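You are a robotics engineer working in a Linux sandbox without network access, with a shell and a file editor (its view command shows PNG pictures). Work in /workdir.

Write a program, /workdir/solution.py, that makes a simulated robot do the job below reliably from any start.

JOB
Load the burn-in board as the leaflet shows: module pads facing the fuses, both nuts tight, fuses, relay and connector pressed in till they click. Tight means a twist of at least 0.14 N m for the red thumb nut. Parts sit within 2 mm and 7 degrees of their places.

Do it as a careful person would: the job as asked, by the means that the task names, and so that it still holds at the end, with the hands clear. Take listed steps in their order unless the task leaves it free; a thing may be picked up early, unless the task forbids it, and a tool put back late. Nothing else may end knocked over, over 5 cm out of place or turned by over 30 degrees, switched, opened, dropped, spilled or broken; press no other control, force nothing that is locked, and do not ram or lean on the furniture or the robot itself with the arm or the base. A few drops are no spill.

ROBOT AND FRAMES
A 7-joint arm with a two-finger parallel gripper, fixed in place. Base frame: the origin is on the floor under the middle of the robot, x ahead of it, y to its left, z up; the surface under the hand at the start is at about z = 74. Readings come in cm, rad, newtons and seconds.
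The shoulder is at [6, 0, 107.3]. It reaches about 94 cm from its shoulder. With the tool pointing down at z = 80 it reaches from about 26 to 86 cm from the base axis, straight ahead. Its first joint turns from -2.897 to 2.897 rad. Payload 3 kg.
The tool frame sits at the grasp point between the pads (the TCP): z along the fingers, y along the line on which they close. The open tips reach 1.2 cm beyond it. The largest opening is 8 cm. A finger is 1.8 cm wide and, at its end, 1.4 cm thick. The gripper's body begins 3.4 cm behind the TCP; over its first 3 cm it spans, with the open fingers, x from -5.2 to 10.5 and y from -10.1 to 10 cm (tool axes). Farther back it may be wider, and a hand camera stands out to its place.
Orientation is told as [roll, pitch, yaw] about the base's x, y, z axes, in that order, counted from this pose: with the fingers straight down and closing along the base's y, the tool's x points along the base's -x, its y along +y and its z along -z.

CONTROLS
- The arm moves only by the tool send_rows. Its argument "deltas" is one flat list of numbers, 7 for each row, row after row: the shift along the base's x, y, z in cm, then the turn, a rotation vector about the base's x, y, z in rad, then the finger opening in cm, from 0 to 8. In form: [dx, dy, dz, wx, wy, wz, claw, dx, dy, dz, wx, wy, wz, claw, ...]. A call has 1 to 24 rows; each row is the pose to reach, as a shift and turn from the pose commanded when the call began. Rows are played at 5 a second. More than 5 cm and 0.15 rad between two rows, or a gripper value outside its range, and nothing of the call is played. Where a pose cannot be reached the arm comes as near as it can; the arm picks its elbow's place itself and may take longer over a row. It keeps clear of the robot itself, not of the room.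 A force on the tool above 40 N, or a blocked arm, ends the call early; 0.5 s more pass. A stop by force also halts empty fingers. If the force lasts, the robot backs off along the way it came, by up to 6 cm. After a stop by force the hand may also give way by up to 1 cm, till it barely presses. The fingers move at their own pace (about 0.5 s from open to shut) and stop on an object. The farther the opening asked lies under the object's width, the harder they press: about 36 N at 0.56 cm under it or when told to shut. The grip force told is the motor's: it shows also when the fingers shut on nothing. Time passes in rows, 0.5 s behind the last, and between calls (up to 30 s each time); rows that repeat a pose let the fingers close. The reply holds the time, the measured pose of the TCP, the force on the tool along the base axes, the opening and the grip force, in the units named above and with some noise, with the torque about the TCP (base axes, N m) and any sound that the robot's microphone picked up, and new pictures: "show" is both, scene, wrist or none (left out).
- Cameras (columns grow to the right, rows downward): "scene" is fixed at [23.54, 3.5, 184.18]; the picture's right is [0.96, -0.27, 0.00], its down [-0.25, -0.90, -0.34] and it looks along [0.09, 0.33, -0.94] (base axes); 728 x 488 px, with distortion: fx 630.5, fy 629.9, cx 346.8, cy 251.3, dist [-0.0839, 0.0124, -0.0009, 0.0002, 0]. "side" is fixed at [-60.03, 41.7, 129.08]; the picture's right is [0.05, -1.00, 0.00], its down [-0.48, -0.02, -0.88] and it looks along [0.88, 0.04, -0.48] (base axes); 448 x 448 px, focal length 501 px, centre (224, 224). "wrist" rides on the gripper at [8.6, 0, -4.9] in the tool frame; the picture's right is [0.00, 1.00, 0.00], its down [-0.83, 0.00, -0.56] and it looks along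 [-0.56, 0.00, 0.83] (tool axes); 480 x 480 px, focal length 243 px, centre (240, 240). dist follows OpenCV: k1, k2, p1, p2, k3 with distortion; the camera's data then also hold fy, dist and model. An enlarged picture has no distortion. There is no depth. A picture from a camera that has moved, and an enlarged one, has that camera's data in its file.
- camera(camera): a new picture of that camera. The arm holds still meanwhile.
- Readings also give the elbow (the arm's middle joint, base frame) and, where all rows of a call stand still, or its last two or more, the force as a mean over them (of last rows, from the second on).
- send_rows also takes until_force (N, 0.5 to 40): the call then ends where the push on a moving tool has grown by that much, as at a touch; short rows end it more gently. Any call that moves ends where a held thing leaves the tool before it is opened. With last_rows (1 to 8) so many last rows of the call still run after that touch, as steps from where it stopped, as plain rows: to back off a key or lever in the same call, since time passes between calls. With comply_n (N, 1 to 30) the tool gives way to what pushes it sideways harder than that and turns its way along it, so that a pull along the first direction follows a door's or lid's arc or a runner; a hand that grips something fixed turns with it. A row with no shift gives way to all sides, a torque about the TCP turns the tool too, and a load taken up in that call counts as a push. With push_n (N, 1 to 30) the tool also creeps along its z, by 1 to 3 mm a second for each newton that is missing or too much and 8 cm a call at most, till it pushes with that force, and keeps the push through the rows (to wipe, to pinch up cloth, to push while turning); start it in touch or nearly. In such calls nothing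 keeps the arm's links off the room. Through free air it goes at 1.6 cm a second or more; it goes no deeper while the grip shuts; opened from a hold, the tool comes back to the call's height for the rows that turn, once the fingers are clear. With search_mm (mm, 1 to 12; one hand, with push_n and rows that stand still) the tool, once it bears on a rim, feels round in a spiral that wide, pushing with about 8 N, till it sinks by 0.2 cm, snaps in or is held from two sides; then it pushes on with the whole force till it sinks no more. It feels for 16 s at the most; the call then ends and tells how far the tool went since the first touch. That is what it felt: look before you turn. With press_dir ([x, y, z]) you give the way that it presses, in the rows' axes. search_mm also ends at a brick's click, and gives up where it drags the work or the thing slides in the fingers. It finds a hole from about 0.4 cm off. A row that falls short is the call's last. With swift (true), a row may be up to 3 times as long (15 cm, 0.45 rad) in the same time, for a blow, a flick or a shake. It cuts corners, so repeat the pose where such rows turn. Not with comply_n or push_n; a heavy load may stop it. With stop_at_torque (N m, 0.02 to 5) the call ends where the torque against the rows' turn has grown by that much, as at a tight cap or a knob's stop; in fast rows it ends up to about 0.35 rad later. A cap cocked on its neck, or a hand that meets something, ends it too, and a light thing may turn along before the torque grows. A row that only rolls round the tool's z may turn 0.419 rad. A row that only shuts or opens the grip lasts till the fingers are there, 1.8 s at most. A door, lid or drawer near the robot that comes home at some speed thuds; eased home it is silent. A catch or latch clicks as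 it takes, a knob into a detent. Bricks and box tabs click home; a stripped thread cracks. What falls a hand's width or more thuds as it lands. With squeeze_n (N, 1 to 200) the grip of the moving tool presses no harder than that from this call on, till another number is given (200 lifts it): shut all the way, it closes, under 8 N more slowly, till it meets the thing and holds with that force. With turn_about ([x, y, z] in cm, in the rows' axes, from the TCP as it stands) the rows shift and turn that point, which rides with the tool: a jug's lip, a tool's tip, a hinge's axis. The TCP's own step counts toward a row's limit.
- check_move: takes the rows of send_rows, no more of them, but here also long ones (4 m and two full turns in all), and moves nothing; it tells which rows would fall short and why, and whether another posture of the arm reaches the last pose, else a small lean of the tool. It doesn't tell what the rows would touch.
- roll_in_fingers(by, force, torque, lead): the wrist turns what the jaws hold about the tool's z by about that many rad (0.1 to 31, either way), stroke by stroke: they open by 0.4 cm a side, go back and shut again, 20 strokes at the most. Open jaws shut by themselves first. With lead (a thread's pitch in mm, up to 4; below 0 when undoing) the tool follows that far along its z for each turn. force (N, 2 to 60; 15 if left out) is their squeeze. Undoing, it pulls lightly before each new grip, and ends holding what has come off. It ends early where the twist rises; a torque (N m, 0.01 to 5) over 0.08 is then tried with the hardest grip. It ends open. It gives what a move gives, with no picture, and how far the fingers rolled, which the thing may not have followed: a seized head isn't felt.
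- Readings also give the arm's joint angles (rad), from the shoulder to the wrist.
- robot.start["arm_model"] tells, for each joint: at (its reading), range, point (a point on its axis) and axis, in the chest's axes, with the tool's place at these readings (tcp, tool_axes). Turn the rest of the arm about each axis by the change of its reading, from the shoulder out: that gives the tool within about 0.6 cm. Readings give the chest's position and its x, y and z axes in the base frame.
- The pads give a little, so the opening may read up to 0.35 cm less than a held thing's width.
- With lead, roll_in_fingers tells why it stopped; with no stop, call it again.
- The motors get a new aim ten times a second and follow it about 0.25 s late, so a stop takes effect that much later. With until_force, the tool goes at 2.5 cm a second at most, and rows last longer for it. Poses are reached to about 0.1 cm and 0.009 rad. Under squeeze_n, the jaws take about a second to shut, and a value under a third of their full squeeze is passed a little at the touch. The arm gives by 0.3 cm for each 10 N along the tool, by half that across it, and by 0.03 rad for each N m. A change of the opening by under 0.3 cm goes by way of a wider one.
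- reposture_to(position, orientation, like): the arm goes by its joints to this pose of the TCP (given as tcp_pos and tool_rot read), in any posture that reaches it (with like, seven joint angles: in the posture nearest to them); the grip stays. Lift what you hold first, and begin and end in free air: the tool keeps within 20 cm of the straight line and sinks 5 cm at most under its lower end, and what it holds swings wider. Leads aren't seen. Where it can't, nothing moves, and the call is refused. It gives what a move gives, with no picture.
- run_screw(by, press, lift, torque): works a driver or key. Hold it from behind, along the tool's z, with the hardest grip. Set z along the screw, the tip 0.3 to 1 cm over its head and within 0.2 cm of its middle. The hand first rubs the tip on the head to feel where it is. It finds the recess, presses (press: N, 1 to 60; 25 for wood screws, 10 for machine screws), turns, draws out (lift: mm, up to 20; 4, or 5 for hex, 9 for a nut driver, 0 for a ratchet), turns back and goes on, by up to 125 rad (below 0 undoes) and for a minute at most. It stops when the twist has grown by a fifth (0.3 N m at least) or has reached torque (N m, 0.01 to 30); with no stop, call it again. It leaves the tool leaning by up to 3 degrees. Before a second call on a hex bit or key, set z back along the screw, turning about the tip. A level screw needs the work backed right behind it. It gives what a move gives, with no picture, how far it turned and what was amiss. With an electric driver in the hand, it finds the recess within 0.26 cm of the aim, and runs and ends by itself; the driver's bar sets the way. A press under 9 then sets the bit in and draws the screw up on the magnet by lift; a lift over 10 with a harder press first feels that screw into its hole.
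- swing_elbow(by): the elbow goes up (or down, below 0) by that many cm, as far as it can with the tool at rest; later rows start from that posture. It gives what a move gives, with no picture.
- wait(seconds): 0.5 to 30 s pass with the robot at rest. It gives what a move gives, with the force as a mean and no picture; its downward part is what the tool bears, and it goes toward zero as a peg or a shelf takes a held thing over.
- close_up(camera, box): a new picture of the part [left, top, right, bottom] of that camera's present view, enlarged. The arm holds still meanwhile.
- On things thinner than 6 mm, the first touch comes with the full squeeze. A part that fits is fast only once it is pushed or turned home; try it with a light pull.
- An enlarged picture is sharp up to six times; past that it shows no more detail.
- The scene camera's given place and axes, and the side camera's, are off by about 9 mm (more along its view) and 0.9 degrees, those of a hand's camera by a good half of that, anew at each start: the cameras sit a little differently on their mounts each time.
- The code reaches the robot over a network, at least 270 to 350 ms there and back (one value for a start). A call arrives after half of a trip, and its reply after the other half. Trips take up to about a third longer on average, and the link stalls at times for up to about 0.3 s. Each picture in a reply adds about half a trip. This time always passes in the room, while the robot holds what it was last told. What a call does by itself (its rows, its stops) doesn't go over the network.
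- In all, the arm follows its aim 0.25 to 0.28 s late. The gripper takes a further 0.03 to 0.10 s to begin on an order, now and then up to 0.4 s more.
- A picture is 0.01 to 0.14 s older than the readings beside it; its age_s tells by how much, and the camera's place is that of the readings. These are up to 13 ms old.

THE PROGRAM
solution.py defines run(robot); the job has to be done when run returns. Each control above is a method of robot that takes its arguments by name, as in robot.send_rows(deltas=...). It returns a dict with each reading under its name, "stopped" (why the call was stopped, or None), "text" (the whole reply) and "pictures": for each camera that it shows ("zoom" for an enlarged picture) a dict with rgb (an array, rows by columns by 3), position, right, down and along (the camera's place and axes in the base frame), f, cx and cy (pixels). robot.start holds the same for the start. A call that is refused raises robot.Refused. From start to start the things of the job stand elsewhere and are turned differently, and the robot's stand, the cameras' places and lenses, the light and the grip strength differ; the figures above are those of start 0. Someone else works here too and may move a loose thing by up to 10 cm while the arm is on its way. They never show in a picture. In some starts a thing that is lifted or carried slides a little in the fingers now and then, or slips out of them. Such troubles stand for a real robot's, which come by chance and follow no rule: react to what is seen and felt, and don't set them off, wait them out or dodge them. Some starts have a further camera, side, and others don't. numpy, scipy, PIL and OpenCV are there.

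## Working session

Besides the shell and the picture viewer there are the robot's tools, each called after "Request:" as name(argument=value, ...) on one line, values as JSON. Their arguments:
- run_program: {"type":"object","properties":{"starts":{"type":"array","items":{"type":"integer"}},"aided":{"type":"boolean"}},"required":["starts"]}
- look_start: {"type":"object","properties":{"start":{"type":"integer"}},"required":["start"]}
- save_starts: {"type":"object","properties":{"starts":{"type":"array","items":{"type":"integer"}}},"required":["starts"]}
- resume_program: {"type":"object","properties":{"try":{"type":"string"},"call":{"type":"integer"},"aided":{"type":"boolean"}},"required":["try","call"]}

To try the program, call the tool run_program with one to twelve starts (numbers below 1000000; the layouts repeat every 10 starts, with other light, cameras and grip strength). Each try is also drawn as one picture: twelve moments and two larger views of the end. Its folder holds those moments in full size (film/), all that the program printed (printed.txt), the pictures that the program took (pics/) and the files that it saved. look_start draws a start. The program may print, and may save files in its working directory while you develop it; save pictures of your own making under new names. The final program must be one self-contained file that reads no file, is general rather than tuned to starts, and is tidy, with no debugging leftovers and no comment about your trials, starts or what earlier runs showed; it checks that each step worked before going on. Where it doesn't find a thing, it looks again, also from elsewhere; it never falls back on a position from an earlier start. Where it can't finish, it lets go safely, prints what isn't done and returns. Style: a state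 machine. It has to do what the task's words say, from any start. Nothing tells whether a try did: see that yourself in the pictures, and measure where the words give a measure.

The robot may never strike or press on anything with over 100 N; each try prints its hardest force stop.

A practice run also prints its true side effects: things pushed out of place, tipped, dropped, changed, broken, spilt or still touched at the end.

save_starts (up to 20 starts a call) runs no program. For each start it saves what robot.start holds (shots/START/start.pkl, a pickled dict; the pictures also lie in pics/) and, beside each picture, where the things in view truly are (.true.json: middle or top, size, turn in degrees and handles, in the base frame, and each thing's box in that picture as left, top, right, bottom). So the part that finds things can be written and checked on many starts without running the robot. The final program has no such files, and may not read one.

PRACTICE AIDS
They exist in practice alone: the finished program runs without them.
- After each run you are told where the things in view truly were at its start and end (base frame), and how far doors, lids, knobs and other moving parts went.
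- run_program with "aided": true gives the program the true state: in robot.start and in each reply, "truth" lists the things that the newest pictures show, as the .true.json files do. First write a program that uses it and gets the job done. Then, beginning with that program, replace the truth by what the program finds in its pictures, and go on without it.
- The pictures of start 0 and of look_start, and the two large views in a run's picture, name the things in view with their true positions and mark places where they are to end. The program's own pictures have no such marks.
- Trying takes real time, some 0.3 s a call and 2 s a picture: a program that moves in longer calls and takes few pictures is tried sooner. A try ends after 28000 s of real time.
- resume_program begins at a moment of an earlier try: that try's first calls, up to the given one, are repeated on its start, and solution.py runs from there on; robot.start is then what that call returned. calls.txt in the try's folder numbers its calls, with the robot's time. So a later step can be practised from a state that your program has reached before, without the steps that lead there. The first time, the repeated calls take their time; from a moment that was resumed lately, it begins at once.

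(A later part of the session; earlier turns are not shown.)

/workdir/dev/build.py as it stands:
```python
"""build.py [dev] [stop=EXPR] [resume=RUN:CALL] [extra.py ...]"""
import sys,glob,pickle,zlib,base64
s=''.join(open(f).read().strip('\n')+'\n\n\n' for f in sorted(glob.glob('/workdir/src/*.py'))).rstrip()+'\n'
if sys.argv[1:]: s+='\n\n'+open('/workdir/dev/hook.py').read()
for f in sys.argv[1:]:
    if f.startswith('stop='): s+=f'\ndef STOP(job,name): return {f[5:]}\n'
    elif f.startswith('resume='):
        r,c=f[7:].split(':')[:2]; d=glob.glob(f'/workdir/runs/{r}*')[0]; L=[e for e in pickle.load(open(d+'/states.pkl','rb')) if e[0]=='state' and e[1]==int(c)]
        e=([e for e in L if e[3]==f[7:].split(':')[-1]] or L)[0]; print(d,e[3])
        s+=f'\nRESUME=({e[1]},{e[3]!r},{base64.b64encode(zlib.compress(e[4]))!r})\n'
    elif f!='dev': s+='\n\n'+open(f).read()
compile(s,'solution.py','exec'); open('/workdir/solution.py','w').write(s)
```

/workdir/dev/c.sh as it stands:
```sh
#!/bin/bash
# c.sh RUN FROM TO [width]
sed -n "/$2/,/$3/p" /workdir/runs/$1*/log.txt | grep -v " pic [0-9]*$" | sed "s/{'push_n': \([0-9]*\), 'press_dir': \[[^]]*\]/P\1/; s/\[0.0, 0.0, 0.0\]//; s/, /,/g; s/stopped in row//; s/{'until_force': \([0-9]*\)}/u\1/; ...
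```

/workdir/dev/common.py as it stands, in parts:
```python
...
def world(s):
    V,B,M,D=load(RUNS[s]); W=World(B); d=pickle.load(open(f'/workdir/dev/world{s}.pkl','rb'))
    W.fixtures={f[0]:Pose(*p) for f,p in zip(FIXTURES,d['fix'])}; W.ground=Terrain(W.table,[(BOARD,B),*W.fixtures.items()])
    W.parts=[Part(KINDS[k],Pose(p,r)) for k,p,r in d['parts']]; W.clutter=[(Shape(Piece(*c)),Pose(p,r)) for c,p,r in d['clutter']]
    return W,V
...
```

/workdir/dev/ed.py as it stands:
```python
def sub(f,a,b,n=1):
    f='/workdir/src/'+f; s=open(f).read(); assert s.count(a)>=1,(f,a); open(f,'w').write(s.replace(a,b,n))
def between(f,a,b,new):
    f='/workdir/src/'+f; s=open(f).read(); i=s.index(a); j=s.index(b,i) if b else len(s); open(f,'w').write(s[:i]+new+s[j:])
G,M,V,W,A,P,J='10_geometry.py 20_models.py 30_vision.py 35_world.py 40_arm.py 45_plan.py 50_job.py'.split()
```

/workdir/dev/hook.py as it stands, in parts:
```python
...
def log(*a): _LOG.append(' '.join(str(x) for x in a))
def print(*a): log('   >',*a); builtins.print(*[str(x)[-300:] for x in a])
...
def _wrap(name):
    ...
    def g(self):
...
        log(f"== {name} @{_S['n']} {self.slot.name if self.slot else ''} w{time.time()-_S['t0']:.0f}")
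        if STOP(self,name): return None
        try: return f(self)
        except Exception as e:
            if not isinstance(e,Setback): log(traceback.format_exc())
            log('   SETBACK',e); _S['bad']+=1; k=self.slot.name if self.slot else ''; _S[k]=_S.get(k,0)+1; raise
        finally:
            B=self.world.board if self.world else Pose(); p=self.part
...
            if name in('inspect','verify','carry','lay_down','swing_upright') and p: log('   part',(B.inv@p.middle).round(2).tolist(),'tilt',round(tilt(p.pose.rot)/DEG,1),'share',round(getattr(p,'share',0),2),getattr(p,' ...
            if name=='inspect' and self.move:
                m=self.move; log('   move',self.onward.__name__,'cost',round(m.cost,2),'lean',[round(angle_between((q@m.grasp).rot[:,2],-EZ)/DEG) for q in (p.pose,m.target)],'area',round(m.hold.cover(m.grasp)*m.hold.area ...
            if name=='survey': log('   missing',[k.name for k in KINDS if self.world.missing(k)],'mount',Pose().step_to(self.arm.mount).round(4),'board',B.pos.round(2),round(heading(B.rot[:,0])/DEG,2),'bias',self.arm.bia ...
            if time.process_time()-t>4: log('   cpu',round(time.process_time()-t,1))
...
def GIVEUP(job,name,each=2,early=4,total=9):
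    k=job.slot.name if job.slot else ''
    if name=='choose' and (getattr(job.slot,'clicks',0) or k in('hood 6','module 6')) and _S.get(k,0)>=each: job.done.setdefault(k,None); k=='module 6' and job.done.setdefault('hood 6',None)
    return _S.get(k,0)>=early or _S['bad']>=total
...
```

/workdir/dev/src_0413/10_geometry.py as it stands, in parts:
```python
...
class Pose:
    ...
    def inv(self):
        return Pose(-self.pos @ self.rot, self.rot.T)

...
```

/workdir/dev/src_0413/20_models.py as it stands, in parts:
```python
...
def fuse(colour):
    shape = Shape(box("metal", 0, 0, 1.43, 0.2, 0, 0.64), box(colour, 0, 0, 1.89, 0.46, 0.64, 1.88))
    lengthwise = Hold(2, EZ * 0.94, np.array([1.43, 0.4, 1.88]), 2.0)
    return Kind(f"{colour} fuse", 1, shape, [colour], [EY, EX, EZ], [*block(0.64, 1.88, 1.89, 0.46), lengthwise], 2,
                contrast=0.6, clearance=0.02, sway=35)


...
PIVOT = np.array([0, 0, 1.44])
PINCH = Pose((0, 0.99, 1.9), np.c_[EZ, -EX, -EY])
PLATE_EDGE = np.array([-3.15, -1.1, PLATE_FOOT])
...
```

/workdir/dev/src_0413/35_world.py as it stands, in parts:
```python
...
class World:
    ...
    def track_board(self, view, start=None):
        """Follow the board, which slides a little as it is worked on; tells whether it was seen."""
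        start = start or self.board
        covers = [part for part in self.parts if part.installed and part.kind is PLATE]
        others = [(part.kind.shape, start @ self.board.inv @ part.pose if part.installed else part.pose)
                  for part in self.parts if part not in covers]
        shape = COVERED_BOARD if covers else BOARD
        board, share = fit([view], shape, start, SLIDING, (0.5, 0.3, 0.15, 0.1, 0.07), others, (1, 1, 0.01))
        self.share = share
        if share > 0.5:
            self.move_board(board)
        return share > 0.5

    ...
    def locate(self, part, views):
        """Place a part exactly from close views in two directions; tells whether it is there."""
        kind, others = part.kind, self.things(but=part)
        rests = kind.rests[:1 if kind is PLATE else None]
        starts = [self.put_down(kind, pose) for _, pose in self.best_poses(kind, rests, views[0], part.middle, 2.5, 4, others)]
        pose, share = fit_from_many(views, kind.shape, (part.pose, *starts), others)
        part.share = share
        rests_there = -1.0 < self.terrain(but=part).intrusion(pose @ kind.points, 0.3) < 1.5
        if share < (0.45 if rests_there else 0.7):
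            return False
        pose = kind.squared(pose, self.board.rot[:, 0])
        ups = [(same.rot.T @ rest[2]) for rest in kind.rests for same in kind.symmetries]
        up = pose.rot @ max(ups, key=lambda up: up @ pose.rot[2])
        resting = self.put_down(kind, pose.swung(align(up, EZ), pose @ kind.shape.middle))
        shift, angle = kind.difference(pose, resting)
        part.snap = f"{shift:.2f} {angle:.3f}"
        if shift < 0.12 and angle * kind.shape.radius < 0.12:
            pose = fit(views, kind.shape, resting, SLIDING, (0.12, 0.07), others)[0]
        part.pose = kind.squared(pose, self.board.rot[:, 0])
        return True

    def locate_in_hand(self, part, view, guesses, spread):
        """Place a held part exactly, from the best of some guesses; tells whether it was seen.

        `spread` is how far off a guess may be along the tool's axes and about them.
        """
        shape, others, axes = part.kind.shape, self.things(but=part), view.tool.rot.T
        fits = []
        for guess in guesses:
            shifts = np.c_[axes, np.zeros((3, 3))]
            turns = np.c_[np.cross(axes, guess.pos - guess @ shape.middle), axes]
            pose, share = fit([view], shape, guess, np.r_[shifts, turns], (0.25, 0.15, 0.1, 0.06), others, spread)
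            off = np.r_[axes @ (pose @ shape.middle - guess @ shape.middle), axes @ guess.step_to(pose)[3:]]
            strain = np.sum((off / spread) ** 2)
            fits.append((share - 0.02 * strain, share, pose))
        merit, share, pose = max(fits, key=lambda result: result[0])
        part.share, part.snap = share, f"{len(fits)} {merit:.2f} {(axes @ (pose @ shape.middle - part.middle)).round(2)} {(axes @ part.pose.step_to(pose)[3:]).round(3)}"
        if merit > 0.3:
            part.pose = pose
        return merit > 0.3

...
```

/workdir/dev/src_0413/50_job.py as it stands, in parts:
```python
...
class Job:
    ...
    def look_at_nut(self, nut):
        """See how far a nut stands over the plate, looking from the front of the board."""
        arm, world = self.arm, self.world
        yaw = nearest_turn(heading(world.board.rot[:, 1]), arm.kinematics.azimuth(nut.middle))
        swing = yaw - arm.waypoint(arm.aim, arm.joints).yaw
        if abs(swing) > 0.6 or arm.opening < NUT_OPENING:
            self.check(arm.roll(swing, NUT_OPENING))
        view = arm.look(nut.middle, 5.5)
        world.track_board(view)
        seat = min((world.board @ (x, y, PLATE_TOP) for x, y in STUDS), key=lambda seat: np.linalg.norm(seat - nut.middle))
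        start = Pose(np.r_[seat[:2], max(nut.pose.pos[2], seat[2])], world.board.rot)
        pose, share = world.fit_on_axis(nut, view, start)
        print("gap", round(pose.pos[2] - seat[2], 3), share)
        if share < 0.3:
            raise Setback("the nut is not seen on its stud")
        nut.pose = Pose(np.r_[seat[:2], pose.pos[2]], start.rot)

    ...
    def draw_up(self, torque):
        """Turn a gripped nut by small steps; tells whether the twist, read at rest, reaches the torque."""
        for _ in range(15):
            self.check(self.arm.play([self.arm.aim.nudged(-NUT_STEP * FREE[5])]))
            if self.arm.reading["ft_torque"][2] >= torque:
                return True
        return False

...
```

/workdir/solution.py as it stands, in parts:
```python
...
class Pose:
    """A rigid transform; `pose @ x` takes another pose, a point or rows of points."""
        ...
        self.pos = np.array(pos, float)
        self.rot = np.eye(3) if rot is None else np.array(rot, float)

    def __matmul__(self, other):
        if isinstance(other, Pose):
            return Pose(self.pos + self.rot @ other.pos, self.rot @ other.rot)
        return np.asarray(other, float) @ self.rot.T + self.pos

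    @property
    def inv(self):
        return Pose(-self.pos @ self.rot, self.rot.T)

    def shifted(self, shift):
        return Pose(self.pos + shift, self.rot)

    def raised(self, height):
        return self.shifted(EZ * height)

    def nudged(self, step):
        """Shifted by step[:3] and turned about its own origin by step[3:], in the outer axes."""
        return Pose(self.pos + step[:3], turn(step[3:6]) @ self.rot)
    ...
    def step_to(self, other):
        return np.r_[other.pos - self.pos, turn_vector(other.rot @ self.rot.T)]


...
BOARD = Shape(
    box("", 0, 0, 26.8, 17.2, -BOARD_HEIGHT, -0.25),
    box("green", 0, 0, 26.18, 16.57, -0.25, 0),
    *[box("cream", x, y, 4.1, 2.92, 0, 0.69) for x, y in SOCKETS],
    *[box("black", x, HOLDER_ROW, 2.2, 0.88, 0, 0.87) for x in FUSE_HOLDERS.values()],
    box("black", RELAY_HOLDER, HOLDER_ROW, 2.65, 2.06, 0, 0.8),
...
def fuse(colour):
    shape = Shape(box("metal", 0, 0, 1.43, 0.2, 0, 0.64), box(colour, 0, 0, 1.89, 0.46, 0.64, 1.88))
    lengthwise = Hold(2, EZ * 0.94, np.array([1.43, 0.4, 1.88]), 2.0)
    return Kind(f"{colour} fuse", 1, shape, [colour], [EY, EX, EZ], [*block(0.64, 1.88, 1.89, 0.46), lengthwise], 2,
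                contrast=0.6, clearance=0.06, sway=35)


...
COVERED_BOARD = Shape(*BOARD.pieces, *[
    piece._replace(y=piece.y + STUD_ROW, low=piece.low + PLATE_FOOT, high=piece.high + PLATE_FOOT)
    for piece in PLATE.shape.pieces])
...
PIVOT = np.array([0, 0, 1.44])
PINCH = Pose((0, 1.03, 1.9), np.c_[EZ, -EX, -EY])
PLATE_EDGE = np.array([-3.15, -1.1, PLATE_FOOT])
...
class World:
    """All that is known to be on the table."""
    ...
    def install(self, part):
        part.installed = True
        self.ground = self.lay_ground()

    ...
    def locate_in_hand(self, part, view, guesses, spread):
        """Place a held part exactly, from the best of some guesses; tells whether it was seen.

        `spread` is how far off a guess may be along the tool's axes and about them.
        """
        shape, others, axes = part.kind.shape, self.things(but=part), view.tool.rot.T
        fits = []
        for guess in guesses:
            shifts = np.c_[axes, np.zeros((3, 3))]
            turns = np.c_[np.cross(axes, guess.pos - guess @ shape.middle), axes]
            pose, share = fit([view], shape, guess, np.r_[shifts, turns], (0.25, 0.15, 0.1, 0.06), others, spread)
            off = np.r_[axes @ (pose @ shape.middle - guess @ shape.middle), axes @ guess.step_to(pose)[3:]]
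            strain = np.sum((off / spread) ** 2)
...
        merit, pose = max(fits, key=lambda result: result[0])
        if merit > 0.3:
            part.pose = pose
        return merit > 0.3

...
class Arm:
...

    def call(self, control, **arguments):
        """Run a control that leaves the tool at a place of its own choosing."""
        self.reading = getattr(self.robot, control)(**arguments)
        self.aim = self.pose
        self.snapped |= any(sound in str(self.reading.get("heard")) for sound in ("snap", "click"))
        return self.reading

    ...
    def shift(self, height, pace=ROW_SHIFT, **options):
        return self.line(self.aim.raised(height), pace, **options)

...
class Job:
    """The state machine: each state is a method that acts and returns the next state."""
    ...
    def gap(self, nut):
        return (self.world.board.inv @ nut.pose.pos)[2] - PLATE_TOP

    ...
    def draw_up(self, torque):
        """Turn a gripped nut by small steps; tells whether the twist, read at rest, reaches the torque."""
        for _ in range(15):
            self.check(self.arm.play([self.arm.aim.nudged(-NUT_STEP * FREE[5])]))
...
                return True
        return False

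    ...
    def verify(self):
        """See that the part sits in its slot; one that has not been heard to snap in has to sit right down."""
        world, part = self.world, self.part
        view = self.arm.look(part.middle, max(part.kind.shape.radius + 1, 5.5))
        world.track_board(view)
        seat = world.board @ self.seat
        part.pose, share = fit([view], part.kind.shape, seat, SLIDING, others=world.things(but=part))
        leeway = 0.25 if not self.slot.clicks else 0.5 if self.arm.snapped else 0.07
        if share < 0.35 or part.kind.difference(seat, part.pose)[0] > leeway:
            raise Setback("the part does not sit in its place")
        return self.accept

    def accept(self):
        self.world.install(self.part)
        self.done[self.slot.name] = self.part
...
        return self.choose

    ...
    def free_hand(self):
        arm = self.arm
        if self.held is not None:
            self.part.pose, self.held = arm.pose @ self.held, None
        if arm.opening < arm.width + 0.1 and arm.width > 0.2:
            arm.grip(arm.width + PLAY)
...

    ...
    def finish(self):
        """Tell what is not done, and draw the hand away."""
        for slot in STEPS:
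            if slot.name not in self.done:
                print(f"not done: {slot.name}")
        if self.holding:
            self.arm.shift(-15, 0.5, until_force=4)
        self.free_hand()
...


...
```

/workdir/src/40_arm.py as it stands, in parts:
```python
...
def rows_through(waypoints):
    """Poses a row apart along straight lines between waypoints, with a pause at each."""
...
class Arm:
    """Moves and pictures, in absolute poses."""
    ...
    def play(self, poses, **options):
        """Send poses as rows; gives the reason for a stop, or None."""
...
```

```bash
cd /workdir/dev; cp -r ../src ../dev/src_0413; cat > e60.py <<'EOF'
from ed import *
sub(W,"        self.share = share\n","")
sub(W,"        part.share = share\n","")
sub(W,"""        part.snap = f"{shift:.2f} {angle:.3f}"\n""","")
between(W,"        part.share, part.snap = share,","        if merit > 0.3","")
sub(W,"""            fits.append((share - 0.02 * strain, share, pose))
        merit, share, pose = max(fits""","""            fits.append((share - 0.02 * strain, pose))
        merit, pose = max(fits""")
sub(J,"""        print("gap", round(pose.pos[2] - seat[2], 3), share)\n""","")
between(J,"        part.snap = f","        leeway =","")
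sub(J,"""        self.world.install(self.part)
        self.done[self.slot.name] = self.part
""","""        self.world.install(self.part)
        self.done[self.slot.name] = self.part
        print(f"{self.slot.name}: {'clicked home' if self.slot.clicks and self.arm.snapped else 'in place'}")
""")
sub(J,"""            if self.arm.reading["ft_torque"][2] >= torque:
                return True
""","""            if self.arm.twist >= torque:
                print(f"{self.slot.name}: {self.arm.twist:.2f} N m")
                return True
""")
sub(A,"""    def call(self, control""","""    @property
    def twist(self):
        return self.reading["ft_torque"][2]

    def call(self, control""")
sub(J,"""            self.arm.shift(-15, 0.5, until_force=4)
        self.free_hand()
""","""            self.arm.shift(-15, 0.5, until_force=4)
        self.free_hand()
        self.arm.shift(6, 2, until_force=10)
""")
sub(M,"PINCH = Pose((0, 0.99, 1.9)","PINCH = Pose((0, 1.03, 1.9)")
sub(M,"clearance=0.02","clearance=0.06")
EOF
PYTHONPATH=. python3 e60.py; cat >> hook.py <<'EOF'
_fit,_many=fit,fit_from_many
def fit(views,shape,*a,**k):
    r=_fit(views,shape,*a,**k); j=_S.get('job')
    if j and j.world and shape in(BOARD,COVERED_BOARD): j.world.share=r[1]
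    elif j and j.part and shape is j.part.kind.shape: _S['shares'].append(r[1]); j.part.share=max(_S['shares'])
    return r
_S['shares']=[]
_lih,_lan=World.locate_in_hand,Job.look_at_nut
def _a(s,part,view,*a):
    old=part.pose; _S['shares']=[]; r=_lih(s,part,view,*a); ax=view.tool.rot.T
    part.snap=f"{(ax@(part.middle-old@part.kind.shape.middle)).round(2)} {(ax@old.step_to(part.pose)[3:]).round(3)}"; return r
def _b(s,nut): _lan(s,nut); log('   gap',round(s.gap(nut),3))
World.locate_in_hand,Job.look_at_nut=_a,_b
EOF
sed -i "s/_S\['state'\]=name; _ST/_S['state']=name; _S['shares']=[]; _ST/" hook.py
sed -i "s/if name in('inspect','verify','carry','lay_down','swing_upright') and p: log/if p and name in('inspect','verify'): p.snap=''\n            if name in('inspect','verify','carry','lay_down','swing_upright') and p: log/" hook.py
grep -n "shares\|p.snap" hook.py | cut -c1-140; cd ..; python3 dev/build.py; python3 -m pyflakes solution.py 2>&1 | head; awk 'length>124{print FILENAME":"FNR": "length}' src/*.py
```

```text
49:        _S['state']=name; _S['shares']=[]; _ST.append(('state',_S['n'],_S['pics'],name,_dumps(self))); t=time.process_time()
58:            if p and name in('inspect','verify'): p.snap=''
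93:    elif j and j.part and shape is j.part.kind.shape: _S['shares'].append(r[1]); j.part.share=max(_S['shares'])
95:_S['shares']=[]
98:    old=part.pose; _S['shares']=[]; r=_lih(s,part,view,*a); ax=view.tool.rot.T
python3.13: No module named pyflakes
src/20_models.py:135: 126
src/20_models.py:175: 125
src/35_world.py:197: 125
src/35_world.py:210: 127
src/45_plan.py:92: 126
src/50_job.py:237: 126
```

```bash
cd /workdir; cat > dev/x_drop.py <<'EOF'
_through=Arm.through
def PREP(job):
    r=_S['rng']=np.random.default_rng(int(job.arm.reading['pictures']['wrist']['rgb'].sum())%100000)
    _S['drop']=DROPS(r); log('DROPS',_S['drop'])
def DROPS(r):
    return [f"module {r.integers(3,7)}",f"hood {r.integers(2,7)}",f"nut {r.integers(1,3)}",r.choice(["purple","orange","red"])+" fuse",str(r.choice(["relay","connector"]))]
def through(self,waypoints):
    j=_S['job']
    if _S['state'] in('carry','swing_upright') and j.slot.name in _S['drop'] and j.held is not None:
        rows=rows_through(waypoints); B=j.world.board
        over=[i for i,p in enumerate(rows) if (np.abs((B.inv@p.pos)[:2])<(13.5,8.7)).all() and (i==0 or np.linalg.norm(p.pos-rows[i-1].pos)>.1)]
        if over:
            _S['drop'].remove(j.slot.name); k=int(_S['rng'].choice(over)); a=max(k-5,0)
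            if a: self.play(rows[:a])
            rows=rows+[rows[-1]]*3; seq=rows[a:k+2]+[rows[k+1]]*3; w=self.width+.9
            log('DROP at',(B.inv@rows[k].pos).round(1))
            d=[float(x) for i,p in enumerate(seq) for x in(*self.aim.step_to(p),w if i+a in(k,k+1) else 0)]
            self.call('send_rows',deltas=d); return 'injected slip'
    return _through(self,waypoints)
Arm.through=through
def STOP(job,name): return GIVEUP(job,name,each=5,early=7,total=22)
EOF
python3 dev/build.py dev/x_drop.py
```

```text
(no output)
```

Request:
run_program(starts=[52,56,50,51,55,53])

```text
start 52: the program ran to its end; ended at 947 s after 555 calls; force stops 0; side effects: none; picture: runs/038_start52/film.png
truly, at the start (base frame, cm): camera module middle [-1.3, 67.1, 75.3], turned -78.0 degrees; lens hood middle [4.9, 45.0, 74.9], turned 165.0 degrees; camera module middle [20.2, 82.0, 75.3], turned -113.0 degrees; lens hood middle [20.5, 36.4, 74.9], turned 5.0 degrees; camera module middle [18.1, 55.7, 75.8], turned -21.0 degrees; lens hood middle [0.1, 50.4, 74.9], turned 50.0 degrees; camera module middle [-8.1, 62.8, 75.3], turned 44.0 degrees; lens hood middle [17.6, 38.8, 74.9], turned -157.0 degrees; camera module middle [14.1, 51.8, 75.8], turned -121.0 degrees; lens hood middle [3.4, 71.6, 74.9], turned 89.0 degrees; camera module middle [23.9, 75.1, 75.3], turned 152.0 degrees; lens hood middle [8.9, 41.4, 74.9], turned -117.0 degrees; hold-down plate middle [56.6, 27.2, 76.5], turned -45.0 degrees; red thumb nut middle [31.3, 21.2, 74.7], turned 110.0 degrees; red thumb nut middle [49.3, 7.4, 75.2], turned 87.0 degrees; purple blade fuse middle [41.3, 15.6, 74.8], turned -21.0 degrees
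truly, at the end (base frame, cm): camera module middle [27.4, 48.0, 77.0], turned -45.0 degrees; lens hood middle [36.2, 38.9, 78.4], turned 180.0 degrees; camera module middle [31.6, 43.6, 77.0], turned -45.0 degrees; lens hood middle [31.3, 51.5, 78.3], turned 36.0 degrees; camera module middle [31.0, 51.7, 77.0], turned -45.0 degrees; lens hood middle [27.7, 47.8, 78.3], turned 78.0 degrees; camera module middle [36.0, 39.2, 77.0], turned -45.0 degrees; lens hood middle [31.8, 43.4, 78.3], turned 172.0 degrees; camera module middle [39.7, 42.9, 77.0], turned -45.0 degrees; lens hood middle [35.7, 47.0, 78.3], turned 59.0 degrees; camera module middle [35.4, 47.3, 77.0], turned -45.0 degrees; lens hood middle [40.0, 42.6, 78.3], turned -71.0 degrees; hold-down plate middle [33.9, 45.2, 80.3], turned 135.0 degrees; red thumb nut middle [26.2, 52.8, 80.4], turned -9.0 degrees; red thumb nut middle [43.0, 33.5, 75.3], turned 89.0 degrees; purple blade fuse middle [41.3, 15.6, 74.8], turned -21.0 degrees
module 1: in place
module 2: in place
module 3: the part has slipped out of the fingers
module 3: the part is not where it was seen
module 3: in place
module 4: in place
module 5: in place
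module 6: the part is not where it was seen
module 6: the part is not where it was seen
module 6: the fingers closed to 0.01 cm, not on the part
module 6: in place
hood 1: in place
hood 2: the fingers closed to 0.01 cm, not on the part
hood 2: in place
hood 3: in place
hood 4: the part has slipped out of the fingers
hood 4: in place
hood 5: in place
hood 6: in place
plate: in place
nut 1: in place
nut 2: the part has slipped out of the fingers
nut 2: no room to take the part
nut 2: no room to take the part
nut 2: no room to take the part
nut 2: no room to take the part
nut 2: no room to take the part
nut 2: no room to take the part
real 1064 sim 946.3 calls 555 pics 171 done 15

start 56: the program ran to its end; ended at 466 s after 281 calls; force stops 0; side effects: none; picture: runs/038_start56/film.png
truly, at the start (base frame, cm): camera module middle [60.7, 49.3, 75.8], turned -90.0 degrees; lens hood middle [63.0, 54.8, 74.9], turned 51.0 degrees; camera module middle [51.1, 47.4, 75.8], turned 155.0 degrees; lens hood middle [69.4, 54.8, 74.9], turned 60.0 degrees; camera module middle [39.2, 28.2, 75.3], turned -75.0 degrees; lens hood middle [41.9, 47.3, 75.4], turned -93.0 degrees; camera module middle [68.8, 47.5, 75.3], turned 59.0 degrees; lens hood middle [60.3, 43.2, 75.4], turned 5.0 degrees; camera module middle [52.4, 58.3, 75.3], turned 119.0 degrees; lens hood middle [36.2, 20.2, 74.9], turned -51.0 degrees; camera module middle [65.0, 16.2, 75.3], turned 103.0 degrees; lens hood middle [39.4, 23.9, 74.9], turned -5.0 degrees; hold-down plate middle [50.9, -31.6, 76.2], turned -2.0 degrees; red thumb nut middle [40.5, 5.8, 74.7], turned 70.0 degrees; red thumb nut middle [41.6, -17.2, 75.2], turned 87.0 degrees; purple blade fuse middle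 [53.8, -19.3, 74.8], turned -128.0 degrees
truly, at the end (base frame, cm): camera module middle [58.3, 18.4, 77.0], turned -90.0 degrees; lens hood middle [63.0, 54.8, 74.9], turned 51.0 degrees; camera module middle [58.3, 12.2, 77.0], turned -90.0 degrees; lens hood middle [69.4, 54.8, 74.9], turned 60.0 degrees; camera module middle [58.4, 24.7, 77.0], turned -90.0 degrees; lens hood middle [41.9, 47.3, 75.4], turned -93.0 degrees; camera module middle [53.3, 12.2, 77.0], turned -90.0 degrees; lens hood middle [60.6, 20.5, 76.1], turned 16.0 degrees; camera module middle [53.2, 24.6, 77.0], turned -90.0 degrees; lens hood middle [58.4, 24.3, 78.4], turned 160.0 degrees; camera module middle [53.2, 18.4, 77.0], turned -90.0 degrees; lens hood middle [58.4, 18.0, 78.4], turned -5.0 degrees; hold-down plate middle [50.9, -31.6, 76.2], turned -2.0 degrees; red thumb nut middle [40.5, 5.8, 74.7], turned 70.0 degrees; red thumb nut middle [41.6, -17.2, 75.2], turned 87.0 degrees; purple blade fuse middle [53.8, -19.3, 74.8], turned -128.0 degrees
module 1: in place
module 2: in place
module 3: in place
module 4: the part has slipped out of the fingers
module 4: in place
module 5: in place
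module 6: in place
hood 1: in place
hood 2: in place
hood 3: the part has slipped out of the fingers
hood 3: no room to take the part
hood 3: no room to take the part
hood 3: no room to take the part
hood 3: no room to take the part
hood 3: no room to take the part
hood 3: no room to take the part
real 445 sim 465.0 calls 281 pics 84 done 8

start 50: the program ran to its end; ended at 1109 s after 673 calls; force stops 0; side effects: bi fuse0 is still touched; picture: runs/038_start50/film.png
truly, at the start (base frame, cm): camera module middle [-0.7, 50.8, 75.3], turned -158.0 degrees; lens hood middle [20.2, 34.3, 74.9], turned -172.0 degrees; camera module middle [25.2, 73.0, 75.3], turned 90.0 degrees; lens hood middle [26.8, 29.6, 74.9], turned 61.0 degrees; camera module middle [23.3, 62.5, 75.8], turned -45.0 degrees; lens hood middle [4.3, 57.1, 75.4], turned 162.0 degrees; camera module middle [15.9, 77.6, 75.3], turned 144.0 degrees; lens hood middle [11.6, 37.1, 74.9], turned 1.0 degrees; camera module middle [4.3, 47.3, 75.3], turned 174.0 degrees; lens hood middle [-5.2, 57.4, 74.9], turned -19.0 degrees; camera module middle [13.0, 55.0, 75.8], turned -174.0 degrees; lens hood middle [29.1, 24.3, 74.9], turned -103.0 degrees; hold-down plate middle [56.6, 27.2, 76.5], turned -45.0 degrees; red thumb nut middle [40.2, 51.3, 74.7], turned 122.0 degrees; red thumb nut middle [44.5, 13.0, 75.2], turned -146.0 degrees; purple blade fuse middle [57.7, 12.9, 74.8], turned -38.0 degrees
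truly, at the end (base frame, cm): camera module middle [31.2, 51.5, 77.0], turned -45.0 degrees; lens hood middle [27.7, 47.6, 78.4], turned -123.0 degrees; camera module middle [27.5, 47.8, 77.0], turned -45.0 degrees; lens hood middle [32.1, 43.3, 78.4], turned 32.0 degrees; camera module middle [35.5, 47.1, 77.0], turned -45.0 degrees; lens hood middle [31.4, 51.3, 78.3], turned -107.0 degrees; camera module middle [31.9, 43.5, 77.0], turned -45.0 degrees; lens hood middle [35.8, 46.9, 78.3], turned -29.0 degrees; camera module middle [36.3, 39.1, 77.0], turned -45.0 degrees; lens hood middle [36.6, 38.9, 78.4], turned 8.0 degrees; camera module middle [39.9, 42.8, 77.0], turned -45.0 degrees; lens hood middle [40.2, 42.5, 78.3], turned -71.0 degrees; hold-down plate middle [34.0, 45.0, 80.3], turned -45.0 degrees; red thumb nut middle [26.3, 52.7, 80.4], turned 37.0 degrees; red thumb nut middle [41.7, 37.4, 80.4], turned 36.0 degrees; purple blade fuse middle [53.0, 19.7, 114.0], turned 67.0 degrees
module 1: in place
module 2: the fingers closed to 0.00 cm, not on the part
module 2: in place
module 3: in place
module 4: in place
module 5: the part has slipped out of the fingers
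module 5: in place
module 6: in place
hood 1: in place
hood 2: in place
hood 3: in place
hood 4: the part has slipped out of the fingers
hood 4: in place
hood 5: in place
hood 6: in place
plate: in place
nut 1: in place
nut 2: the part has slipped out of the fingers
nut 2: in place
running nut 2 down: 0.10 N m
tightening nut 1: 0.22 N m
tightening nut 2: 0.22 N m
purple fuse: the part is not where it was seen
not done: purple fuse
not done: orange fuse
not done: red fuse
not done: relay
not done: connector
real 1311 sim 1108.7 calls 673 pics 233 done 19

start 51: the program ran to its end; ended at 910 s after 551 calls; force stops 0; side effects: none; picture: runs/038_start51/film.png
truly, at the start (base frame, cm): camera module middle [65.8, 45.2, 75.3], turned -92.0 degrees; lens hood middle [50.6, 50.6, 74.9], turned 160.0 degrees; camera module middle [36.8, 28.9, 75.8], turned -109.0 degrees; lens hood middle [34.7, 20.9, 74.9], turned -111.0 degrees; camera module middle [30.7, 32.5, 75.3], turned -165.0 degrees; lens hood middle [38.7, 49.8, 74.9], turned -163.0 degrees; camera module middle [44.2, 48.3, 75.3], turned 150.0 degrees; lens hood middle [65.2, 32.3, 74.9], turned -97.0 degrees; camera module middle [60.5, 45.6, 75.3], turned 104.0 degrees; lens hood middle [29.2, 13.0, 74.9], turned -179.0 degrees; camera module middle [46.2, 40.4, 75.8], turned 163.0 degrees; lens hood middle [34.1, 16.9, 74.9], turned -146.0 degrees; hold-down plate middle [58.2, -28.0, 76.5], turned -48.0 degrees; red thumb nut middle [33.3, 4.9, 74.7], turned -13.0 degrees; red thumb nut middle [38.9, -37.2, 74.7], turned 27.0 degrees; purple blade fuse middle [44.6, -36.9, 74.3], turned -94.0 degrees
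truly, at the end (base frame, cm): camera module middle [53.5, 2.2, 77.0], turned -90.0 degrees; lens hood middle [53.4, 14.3, 78.4], turned 100.0 degrees; camera module middle [48.2, 14.6, 77.0], turned -90.0 degrees; lens hood middle [46.1, -6.6, 74.7], turned 2.0 degrees; camera module middle [53.3, 8.4, 77.0], turned -90.0 degrees; lens hood middle [53.3, 8.0, 78.4], turned 167.0 degrees; camera module middle [48.3, 2.2, 77.0], turned -90.0 degrees; lens hood middle [53.4, 1.8, 78.4], turned -68.0 degrees; camera module middle [53.4, 14.6, 77.0], turned -90.0 degrees; lens hood middle [48.1, 8.0, 78.4], turned 151.0 degrees; camera module middle [48.1, 8.4, 77.0], turned -90.0 degrees; lens hood middle [48.2, 14.3, 78.4], turned -174.0 degrees; hold-down plate middle [58.2, -28.0, 76.5], turned -48.0 degrees; red thumb nut middle [33.3, 4.9, 74.7], turned -13.0 degrees; red thumb nut middle [38.9, -37.2, 74.7], turned 27.0 degrees; purple blade fuse middle [44.6, -36.9, 74.3], turned -94.0 degrees
module 1: in place
module 2: in place
module 3: in place
module 4: in place
module 5: the part has slipped out of the fingers
module 5: in place
module 6: the part is not where it was seen
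module 6: no room to take the part
module 6: no room to take the part
module 6: in place
hood 1: in place
hood 2: in place
hood 3: in place
hood 4: in place
hood 5: in place
hood 6: the part has slipped out of the fingers
hood 6: the part is not where it was seen
hood 6: the part is not where it was seen
not done: hood 6
not done: plate
not done: nut 1
not done: running nut 1 down
not done: nut 2
not done: running nut 2 down
not done: tightening nut 1
not done: tightening nut 2
not done: purple fuse
not done: orange fuse
not done: red fuse
not done: relay
not done: connector
real 924 sim 910.1 calls 551 pics 220 done 11

start 55: the program ran to its end; ended at 1546 s after 858 calls; force stops 1, the hardest at 40 N; side effects: none; picture: runs/038_start55/film.png
truly, at the start (base frame, cm): camera module middle [16.2, 51.7, 75.3], turned -6.0 degrees; lens hood middle [33.4, 73.0, 74.9], turned -131.0 degrees; camera module middle [-4.4, 72.0, 75.3], turned -96.0 degrees; lens hood middle [6.2, 71.8, 75.4], turned 149.0 degrees; camera module middle [25.5, 74.5, 75.8], turned -45.0 degrees; lens hood middle [24.5, 47.5, 74.9], turned 80.0 degrees; camera module middle [1.1, 81.7, 75.3], turned 1.0 degrees; lens hood middle [21.5, 43.3, 74.9], turned 15.0 degrees; camera module middle [-1.4, 63.4, 75.3], turned 33.0 degrees; lens hood middle [6.9, 59.5, 74.9], turned 105.0 degrees; camera module middle [28.5, 84.0, 75.3], turned 19.0 degrees; lens hood middle [12.6, 72.8, 75.4], turned 134.0 degrees; hold-down plate middle [66.3, 33.2, 76.5], turned 111.0 degrees; red thumb nut middle [62.8, 15.5, 74.7], turned -103.0 degrees; red thumb nut middle [47.3, 23.7, 75.2], turned -78.0 degrees; purple blade fuse middle [46.7, 17.7, 74.3], turned 149.0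 degrees
truly, at the end (base frame, cm): camera module middle [43.4, 53.5, 77.0], turned -45.0 degrees; lens hood middle [35.6, 54.0, 78.3], turned -102.0 degrees; camera module middle [39.0, 57.9, 77.0], turned -45.0 degrees; lens hood middle [34.9, 62.1, 78.3], turned -64.0 degrees; camera module middle [31.0, 58.7, 77.0], turned -45.0 degrees; lens hood middle [40.1, 49.7, 78.3], turned 79.0 degrees; camera module middle [35.3, 54.3, 77.0], turned -45.0 degrees; lens hood middle [31.2, 58.4, 78.3], turned 43.0 degrees; camera module middle [34.7, 62.3, 77.0], turned -45.0 degrees; lens hood middle [43.7, 53.3, 78.3], turned 105.0 degrees; camera module middle [39.8, 49.9, 77.0], turned -45.0 degrees; lens hood middle [39.3, 57.7, 78.3], turned 135.0 degrees; hold-down plate middle [37.5, 55.9, 80.3], turned 135.0 degrees; red thumb nut middle [45.1, 48.2, 80.4], turned -49.0 degrees; red thumb nut middle [29.9, 63.5, 80.4], turned 56.0 degrees; purple blade fuse middle [29.5, 53.2, 76.1], turned -45.0 degrees
module 1: in place
module 2: in place
module 3: in place
module 4: the part has slipped out of the fingers
module 4: in place
module 5: in place
module 6: in place
hood 1: in place
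hood 2: in place
hood 3: in place
hood 4: in place
hood 5: the part has slipped out of the fingers
hood 5: in place
hood 6: in place
plate: in place
nut 1: the part has slipped out of the fingers
nut 1: in place
nut 2: in place
running nut 2 down: 0.11 N m
tightening nut 1: 0.22 N m
tightening nut 2: 0.26 N m
purple fuse: the part has slipped out of the fingers
purple fuse: no room to take the part
purple fuse: no room to take the part
purple fuse: no room to take the part
purple fuse: no room to take the part
orange fuse: clicked home
red fuse: the board is not where it was
red fuse: clicked home
relay: the part has slipped out of the fingers
relay: clicked home
connector: clicked home
real 1733 sim 1545.8 calls 858 pics 170 done 24

start 53: the program ran to its end; ended at 1589 s after 758 calls; force stops 0; side effects: bi nut1 is still touched; picture: runs/038_start53/film.png
truly, at the start (base frame, cm): camera module middle [78.7, 5.9, 75.3], turned 63.0 degrees; lens hood middle [59.1, -4.5, 75.4], turned -13.0 degrees; camera module middle [63.6, -8.8, 75.8], turned 86.0 degrees; lens hood middle [52.1, -0.2, 74.9], turned -16.0 degrees; camera module middle [72.1, 13.0, 75.3], turned 140.0 degrees; lens hood middle [58.6, 9.4, 74.9], turned -87.0 degrees; camera module middle [45.0, -6.1, 75.3], turned 144.0 degrees; lens hood middle [81.5, -1.5, 74.9], turned 3.0 degrees; camera module middle [86.4, -11.5, 75.3], turned -85.0 degrees; lens hood middle [39.0, -11.7, 74.9], turned 65.0 degrees; camera module middle [41.9, -15.3, 75.3], turned -132.0 degrees; lens hood middle [68.4, -24.1, 74.7], turned -37.0 degrees; hold-down plate middle [25.8, -58.6, 76.0], turned -31.0 degrees; red thumb nut middle [38.5, -50.4, 75.2], turned -144.0 degrees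; red thumb nut middle [34.2, -23.5, 74.7], turned -89.0 degrees; purple blade fuse middle [36.5, -19.6, 74.3], turned -37.0 degrees
truly, at the end (base frame, cm): camera module middle [55.0, -20.2, 77.0], turned -135.0 degrees; lens hood middle [46.0, -29.1, 78.4], turned -33.0 degrees; camera module middle [54.3, -28.3, 77.0], turned -135.0 degrees; lens hood middle [49.6, -32.8, 78.4], turned -16.0 degrees; camera module middle [58.7, -23.9, 77.0], turned -135.0 degrees; lens hood middle [54.8, -20.5, 78.4], turned -56.0 degrees; camera module middle [49.8, -32.6, 77.0], turned -135.0 degrees; lens hood middle [58.4, -24.2, 78.4], turned 32.0 degrees; camera module middle [46.2, -28.9, 77.0], turned -135.0 degrees; lens hood middle [54.0, -28.4, 78.4], turned 34.0 degrees; camera module middle [50.6, -24.6, 77.0], turned -135.0 degrees; lens hood middle [50.3, -24.9, 78.4], turned -65.0 degrees; hold-down plate middle [52.1, -26.8, 80.3], turned 45.0 degrees; red thumb nut middle [59.8, -19.1, 80.4], turned -108.0 degrees; red thumb nut middle [44.5, -34.4, 80.4], turned 38.0 degrees; purple blade fuse middle [36.5, -19.6, 74.3], turned -37.0 degrees
module 1: the fingers closed to 0.01 cm, not on the part
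module 1: in place
module 2: in place
module 3: in place
module 4: in place
module 5: the part has slipped out of the fingers
module 5: in place
module 6: in place
hood 1: in place
hood 2: in place
hood 3: in place
hood 4: the part has slipped out of the fingers
hood 4: in place
hood 5: in place
hood 6: in place
plate: in place
nut 1: in place
nut 2: the part has slipped out of the fingers
nut 2: in place
running nut 2 down: the nut does not come tight
running nut 2 down: the nut does not come tight
running nut 2 down: the nut does not come tight
running nut 2 down: the nut does not come tight
running nut 2 down: the nut does not come tight
running nut 2 down: the nut does not come tight
running nut 2 down: the nut does not come tight
real 2125 sim 1588.8 calls 758 pics 136 done 16
```

```bash
cd /workdir
grep -h "DROP" runs/038*/log.txt; dev/c.sh 038_start53 "== insert.*nut 2" "SETBACK the nut does not come" 170 | head -120
```

```text
DROPS ['module 5', 'hood 4', 'nut 2', 'red fuse', 'connector']
DROP at [-0.4 -0.1  8.5]
DROP at [-5.2 -3.4  5.9]
DROP at [10.8  2.7  9.9]
DROPS ['module 5', 'hood 6', 'nut 2', 'purple fuse', 'connector']
DROP at [-5.7 -0.3  8.5]
DROP at [10.5 -1.2  7.9]
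DROPS ['module 3', 'hood 4', 'nut 2', 'red fuse', 'relay']
DROP at [5.9 5.4 8.3]
DROP at [-12.2  -7.2   5. ]
DROP at [10.8  3.1  9.9]
DROPS ['module 5', 'hood 4', 'nut 2', 'orange fuse', 'connector']
DROP at [-0.3  0.2  5.4]
DROP at [-13.4  -3.9   5.4]
DROP at [10.8  2.8  9.7]
DROPS ['module 4', 'hood 5', 'nut 1', 'purple fuse', 'relay']
DROP at [-6.5  0.2  8.4]
DROP at [-1.7 -5.9  4.6]
DROP at [-6.6  1.2  9.6]
DROP at [-3.2 -3.7  7.3]
DROP at [ 1.1 -7.8  6. ]
DROPS ['module 4', 'hood 3', 'nut 2', 'orange fuse', 'relay']
DROP at [-8.3  0.2  8.4]
DROP at [1.7 5.6 7.9]
== insert @526 nut 2 w894
 527 t865 r3 [-0.2,-0.05,-1.09] u5 -> err [-0.02,-0.07,1.46] F [-0.0,-0.4,-0.8] w 2.08 
 528 t868 r9 [0.0,0.0,-1.66] u5 -> err [-0.06,-0.07,0.06] F [0.4,-0.6,1.1] w 2.08 9: TOUCH 
== start_nut @528 nut 2 w901
 529 t869 r1 -> [10.72,3.06,5.6] F [0.3,0.1,0.1] w 2.97 
 530 t870 r1 [0.02,-0.32,0.29] -> [10.65,2.8,5.8] F [0.6,-0.7,-0.5] w 2.97 
 gap -0.009
 > nut 2: in place
== choose @531 nut 2 w906
== reach_nut @531 running nut 2 down w906
== run_down @531 running nut 2 down w906
== tighten @531 running nut 2 down w906
 532 t873 r6 yaw 1.8 -> [10.75,2.71,5.87] F [0.6,-0.2,-0.4] w 2.97 Tz -0.03 q7 -1.504 
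 533 t878 r24 [0.04,0.06,-0.06] yaw -1.5 {'stop_at_torque': 0.1} -> [10.81,2.81,5.85] F [-0.4,-1.1,0.1] w 2.11 Tz 0.02 q7 -0.187 
 534 t881 r6 yaw 1.8 -> [10.7,2.82,5.86] F [0.6,-1.4,0.6] w 2.99 Tz -0.03 q7 -1.756 
 535 t886 r24 [0.07,-0.01,-0.07] yaw -1.5 {'stop_at_torque': 0.1} -> [10.83,2.82,5.79] F [-0.6,0.9,3.5] w 2.07 Tz 0.02 q7 -0.449 
 536 t889 r6 yaw 1.8 -> [10.84,2.88,5.68] F [0.1,0.9,0.5] w 2.95 Tz 0.02 q7 -2.018 
 537 t895 r24 [-0.03,-0.05,0.04] yaw -1.5 {'stop_at_torque': 0.1} -> [10.84,2.72,5.8] F [0.2,-0.5,-0.5] w 2.09 Tz 0.01 q7 -0.716 
 538 t897 r6 yaw 1.8 -> [10.8,2.69,5.73] F [-0.4,0.5,-0.8] w 3.0 Tz 0.01 q7 -2.295 
 539 t903 r24 [0.0,0.08,-0.01] yaw -1.5 {'stop_at_torque': 0.1} -> [10.8,2.78,5.8] F [-2.3,0.2,0.1] w 2.08 Tz 0.02 q7 -0.967 
 540 t905 r6 yaw 1.8 -> [10.86,2.76,5.77] F [-0.2,-0.1,0.8] w 2.95 Tz 0.02 q7 -2.55 
 541 t911 r24 [-0.04,0.03,-0.05] yaw -1.5 {'stop_at_torque': 0.1} -> [10.8,2.77,5.72] F [0.3,-0.8,-0.4] w 2.09 Tz 0.0 q7 -1.241 
 542 t913 r6 yaw 1.8 -> [10.72,2.83,5.83] F [-0.4,-0.1,-0.1] w 3.01 Tz 0.04 q7 -2.81 
 543 t919 r24 [0.06,-0.02,-0.11] yaw -1.5 {'stop_at_torque': 0.1} -> [10.81,2.85,5.68] F [-0.1,-0.5,1.5] w 2.08 Tz -0.02 q7 -1.501 
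 544 t921 r6 yaw 1.8 -> [10.75,2.9,5.54] F [0.7,-0.9,-0.1] w 2.99 Tz 0.03 q7 -3.075 
 545 t927 r24 [0.03,-0.07,0.07] yaw -1.5 {'stop_at_torque': 0.1} -> [10.82,2.79,5.68] F [-0.0,-0.1,-0.2] w 2.09 Tz -0.02 q7 -1.759 
 546 t930 r6 yaw 1.6 -> [10.83,2.76,5.74] F [0.5,0.6,-0.2] w 2.97 Tz -0.02 q7 -3.192 
 547 t935 r24 [-0.02,0.03,-0.08] yaw -1.5 {'stop_at_torque': 0.1} -> [10.85,2.81,5.69] F [0.4,-0.4,2.6] w 2.08 Tz 0.04 q7 -1.878 
 548 t937 r5 yaw 1.5 -> [10.83,2.82,5.61] F [-0.2,0.2,0.4] w 3.01 Tz -0.02 q7 -3.224 
 549 t943 r24 [-0.02,-0.01,-0.01] yaw -1.5 {'stop_at_torque': 0.1} -> [10.82,2.73,5.58] F [0.4,0.4,0.6] w 2.09 Tz 0.01 q7 -1.902 
 550 t945 r5 yaw 1.5 -> [10.89,2.77,5.67] F [0.6,0.6,0.1] w 2.99 Tz -0.03 q7 -3.224 
 551 t951 r24 [-0.06,0.02,-0.07] yaw -1.5 {'stop_at_torque': 0.1} -> [10.78,2.79,5.53] F [-0.2,-0.5,1.0] w 2.06 Tz 0.01 q7 -1.906 
 SETBACK the nut does not come tight
```

```bash
cd /workdir; dev/c.sh 038_start53 "== inspect.*nut 2" "== insert.*nut 2" 170 | head -90; grep -n "== inspect.*nut\|== start_nut" runs/038_start53/log.txt
```

```text
== inspect @493 nut 2 w852
 494 t820 r6 [19.4,-8.19,0.78] yaw 0.3 -> [8.62,-5.77,10.24] F [1.0,-0.0,-0.6] w 7.97 
 496 t822 r3 [1.77,-6.7,-5.05] -> [10.35,-12.07,5.21] F [-0.3,0.4,-0.3] w 7.97 
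 part [10.37,-12.35,-0.71] tilt 0.0 share 0.92 
 move carry cost 0.01 lean [0,0] area 0.58 tool [10.37,-12.35,-0.02] [10.8,2.8,5.67]
== pick @497 nut 2 w857
 498 t825 r3 [0.01,-0.11,-1.6] yaw -0.3 -> [10.35,-12.2,3.52] F [0.0,1.0,0.3] w 2.97 
 499 t826 r2 [0.01,-0.04,-1.5] -> [10.35,-12.38,2.0] F [0.8,-1.0,0.2] w 2.97 
 500 t828 r4 [0.0,0.0,-1.72] u4 -> [10.3,-12.3,0.22] F [0.1,0.3,0.1] w 2.97 
 501 t829 r2 [0.0,0.0,-0.29] u3 -> [10.33,-12.31,-0.17] F [0.8,-0.0,0.1] w 2.97 
 502 t830 r1 -> [10.33,-12.31,-0.19] F [-0.0,0.2,-0.2] w 2.08 
 503 t832 r3 [0.0,0.0,2.0] -> [10.32,-12.44,1.85] F [0.1,1.1,0.0] w 2.08 
== carry @503 nut 2 w864
DROP at [10.8 2.8 9.7]
 504 t835 r8 [0.43,15.18,7.7] -> [10.67,2.82,9.48] F [-0.2,0.4,0.0] w 0.0 
 SETBACK the part has slipped out of the fingers
 part [10.37,-12.35,-0.71] tilt 0.0 share 0.92 board 0.75 [0.06 0.06]
 > nut 2: the part has slipped out of the fingers
== recover @504 nut 2 w867
 505 t836 r1 {'squeeze_n': 200} -> [10.68,2.82,9.48] F [-0.1,-0.0,0.1] w 0.0 
 506 t838 r6 [0.0,0.0,4.0] u10 -> [10.84,2.77,13.66] F [0.6,-0.1,-0.1] w 0.0 
== look_at_slot @506 nut 2 w869
 507 t839 r2 [0.13,-0.02,-0.57] -> [10.96,2.84,13.04] F [0.2,0.5,-0.3] w 8.02 
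== look_nearby @508 nut 2 w871
 509 t842 r6 [-0.17,-0.02,19.32] -> [10.57,2.49,32.49] F [0.6,-0.0,-0.5] w 8.02 
== choose @511 nut 2 w874
== inspect @511 nut 2 w874
 512 t845 r6 [1.92,0.17,-20.85] yaw -0.3 -> [12.56,3.05,11.63] F [0.2,-0.5,0.6] w 8.02 
 514 t847 r3 [-1.82,-6.81,-1.04] -> [10.71,-3.83,10.51] F [-0.6,0.9,0.0] w 8.02 
 part [10.78,-3.92,0.71] tilt 0.0 share 0.97 
 move carry cost 0.19 lean [0,0] area 0.58 tool [10.78,-3.62,1.4] [10.8,3.1,5.67]
== pick @515 nut 2 w879
 516 t850 r5 [0.03,0.24,-5.57] yaw 0.3 -> [10.85,-3.53,4.96] F [-0.6,-0.4,0.6] w 2.91 
 517 t851 r2 [-0.02,-0.03,-1.51] -> [10.98,-3.57,3.39] F [0.6,0.3,0.1] w 2.91 
 518 t852 r1 [-0.14,-0.03,0.03] -> [10.83,-3.68,3.4] F [-0.6,-0.3,0.5] w 2.91 
 519 t853 r1 [-0.04,0.04,0.02] -> [10.73,-3.59,3.43] F [-0.2,-0.4,0.2] w 2.91 
 520 t855 r4 [0.0,0.0,-1.73] u4 -> [10.81,-3.64,1.72] F [0.4,-0.4,0.0] w 2.91 
 521 t856 r2 [0.0,0.0,-0.37] u3 -> [10.78,-3.57,1.24] F [0.1,0.2,0.1] w 2.91 
 522 t857 r1 -> [10.78,-3.57,1.24] F [-0.0,-0.0,0.2] w 2.08 
 523 t859 r3 [0.0,0.0,2.0] -> [10.81,-3.7,3.27] F [0.2,0.6,0.3] w 2.08 
== carry @523 nut 2 w888
 524 t861 r6 [0.19,6.74,6.33] -> [11.08,3.22,9.45] F [0.2,0.4,0.9] w 2.08 
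 525 t863 r4 [0.0,0.0,-1.5] u5 -> [10.99,3.19,8.13] F [-0.1,0.2,0.5] w 2.08 
 part [11.0,2.82,7.6] tilt 0.4 share 0.9 [-0.01 -0.02 0.02] [ 0. 0.004 -0. ] board 0.71 [0.02 0.06]
== insert @526 nut 2 w894
626:== inspect @419 nut 1 w622
706:== start_nut @471 nut 1 w719
737:== inspect @493 nut 2 w852
768:== inspect @511 nut 2 w874
792:== start_nut @528 nut 2 w901
```

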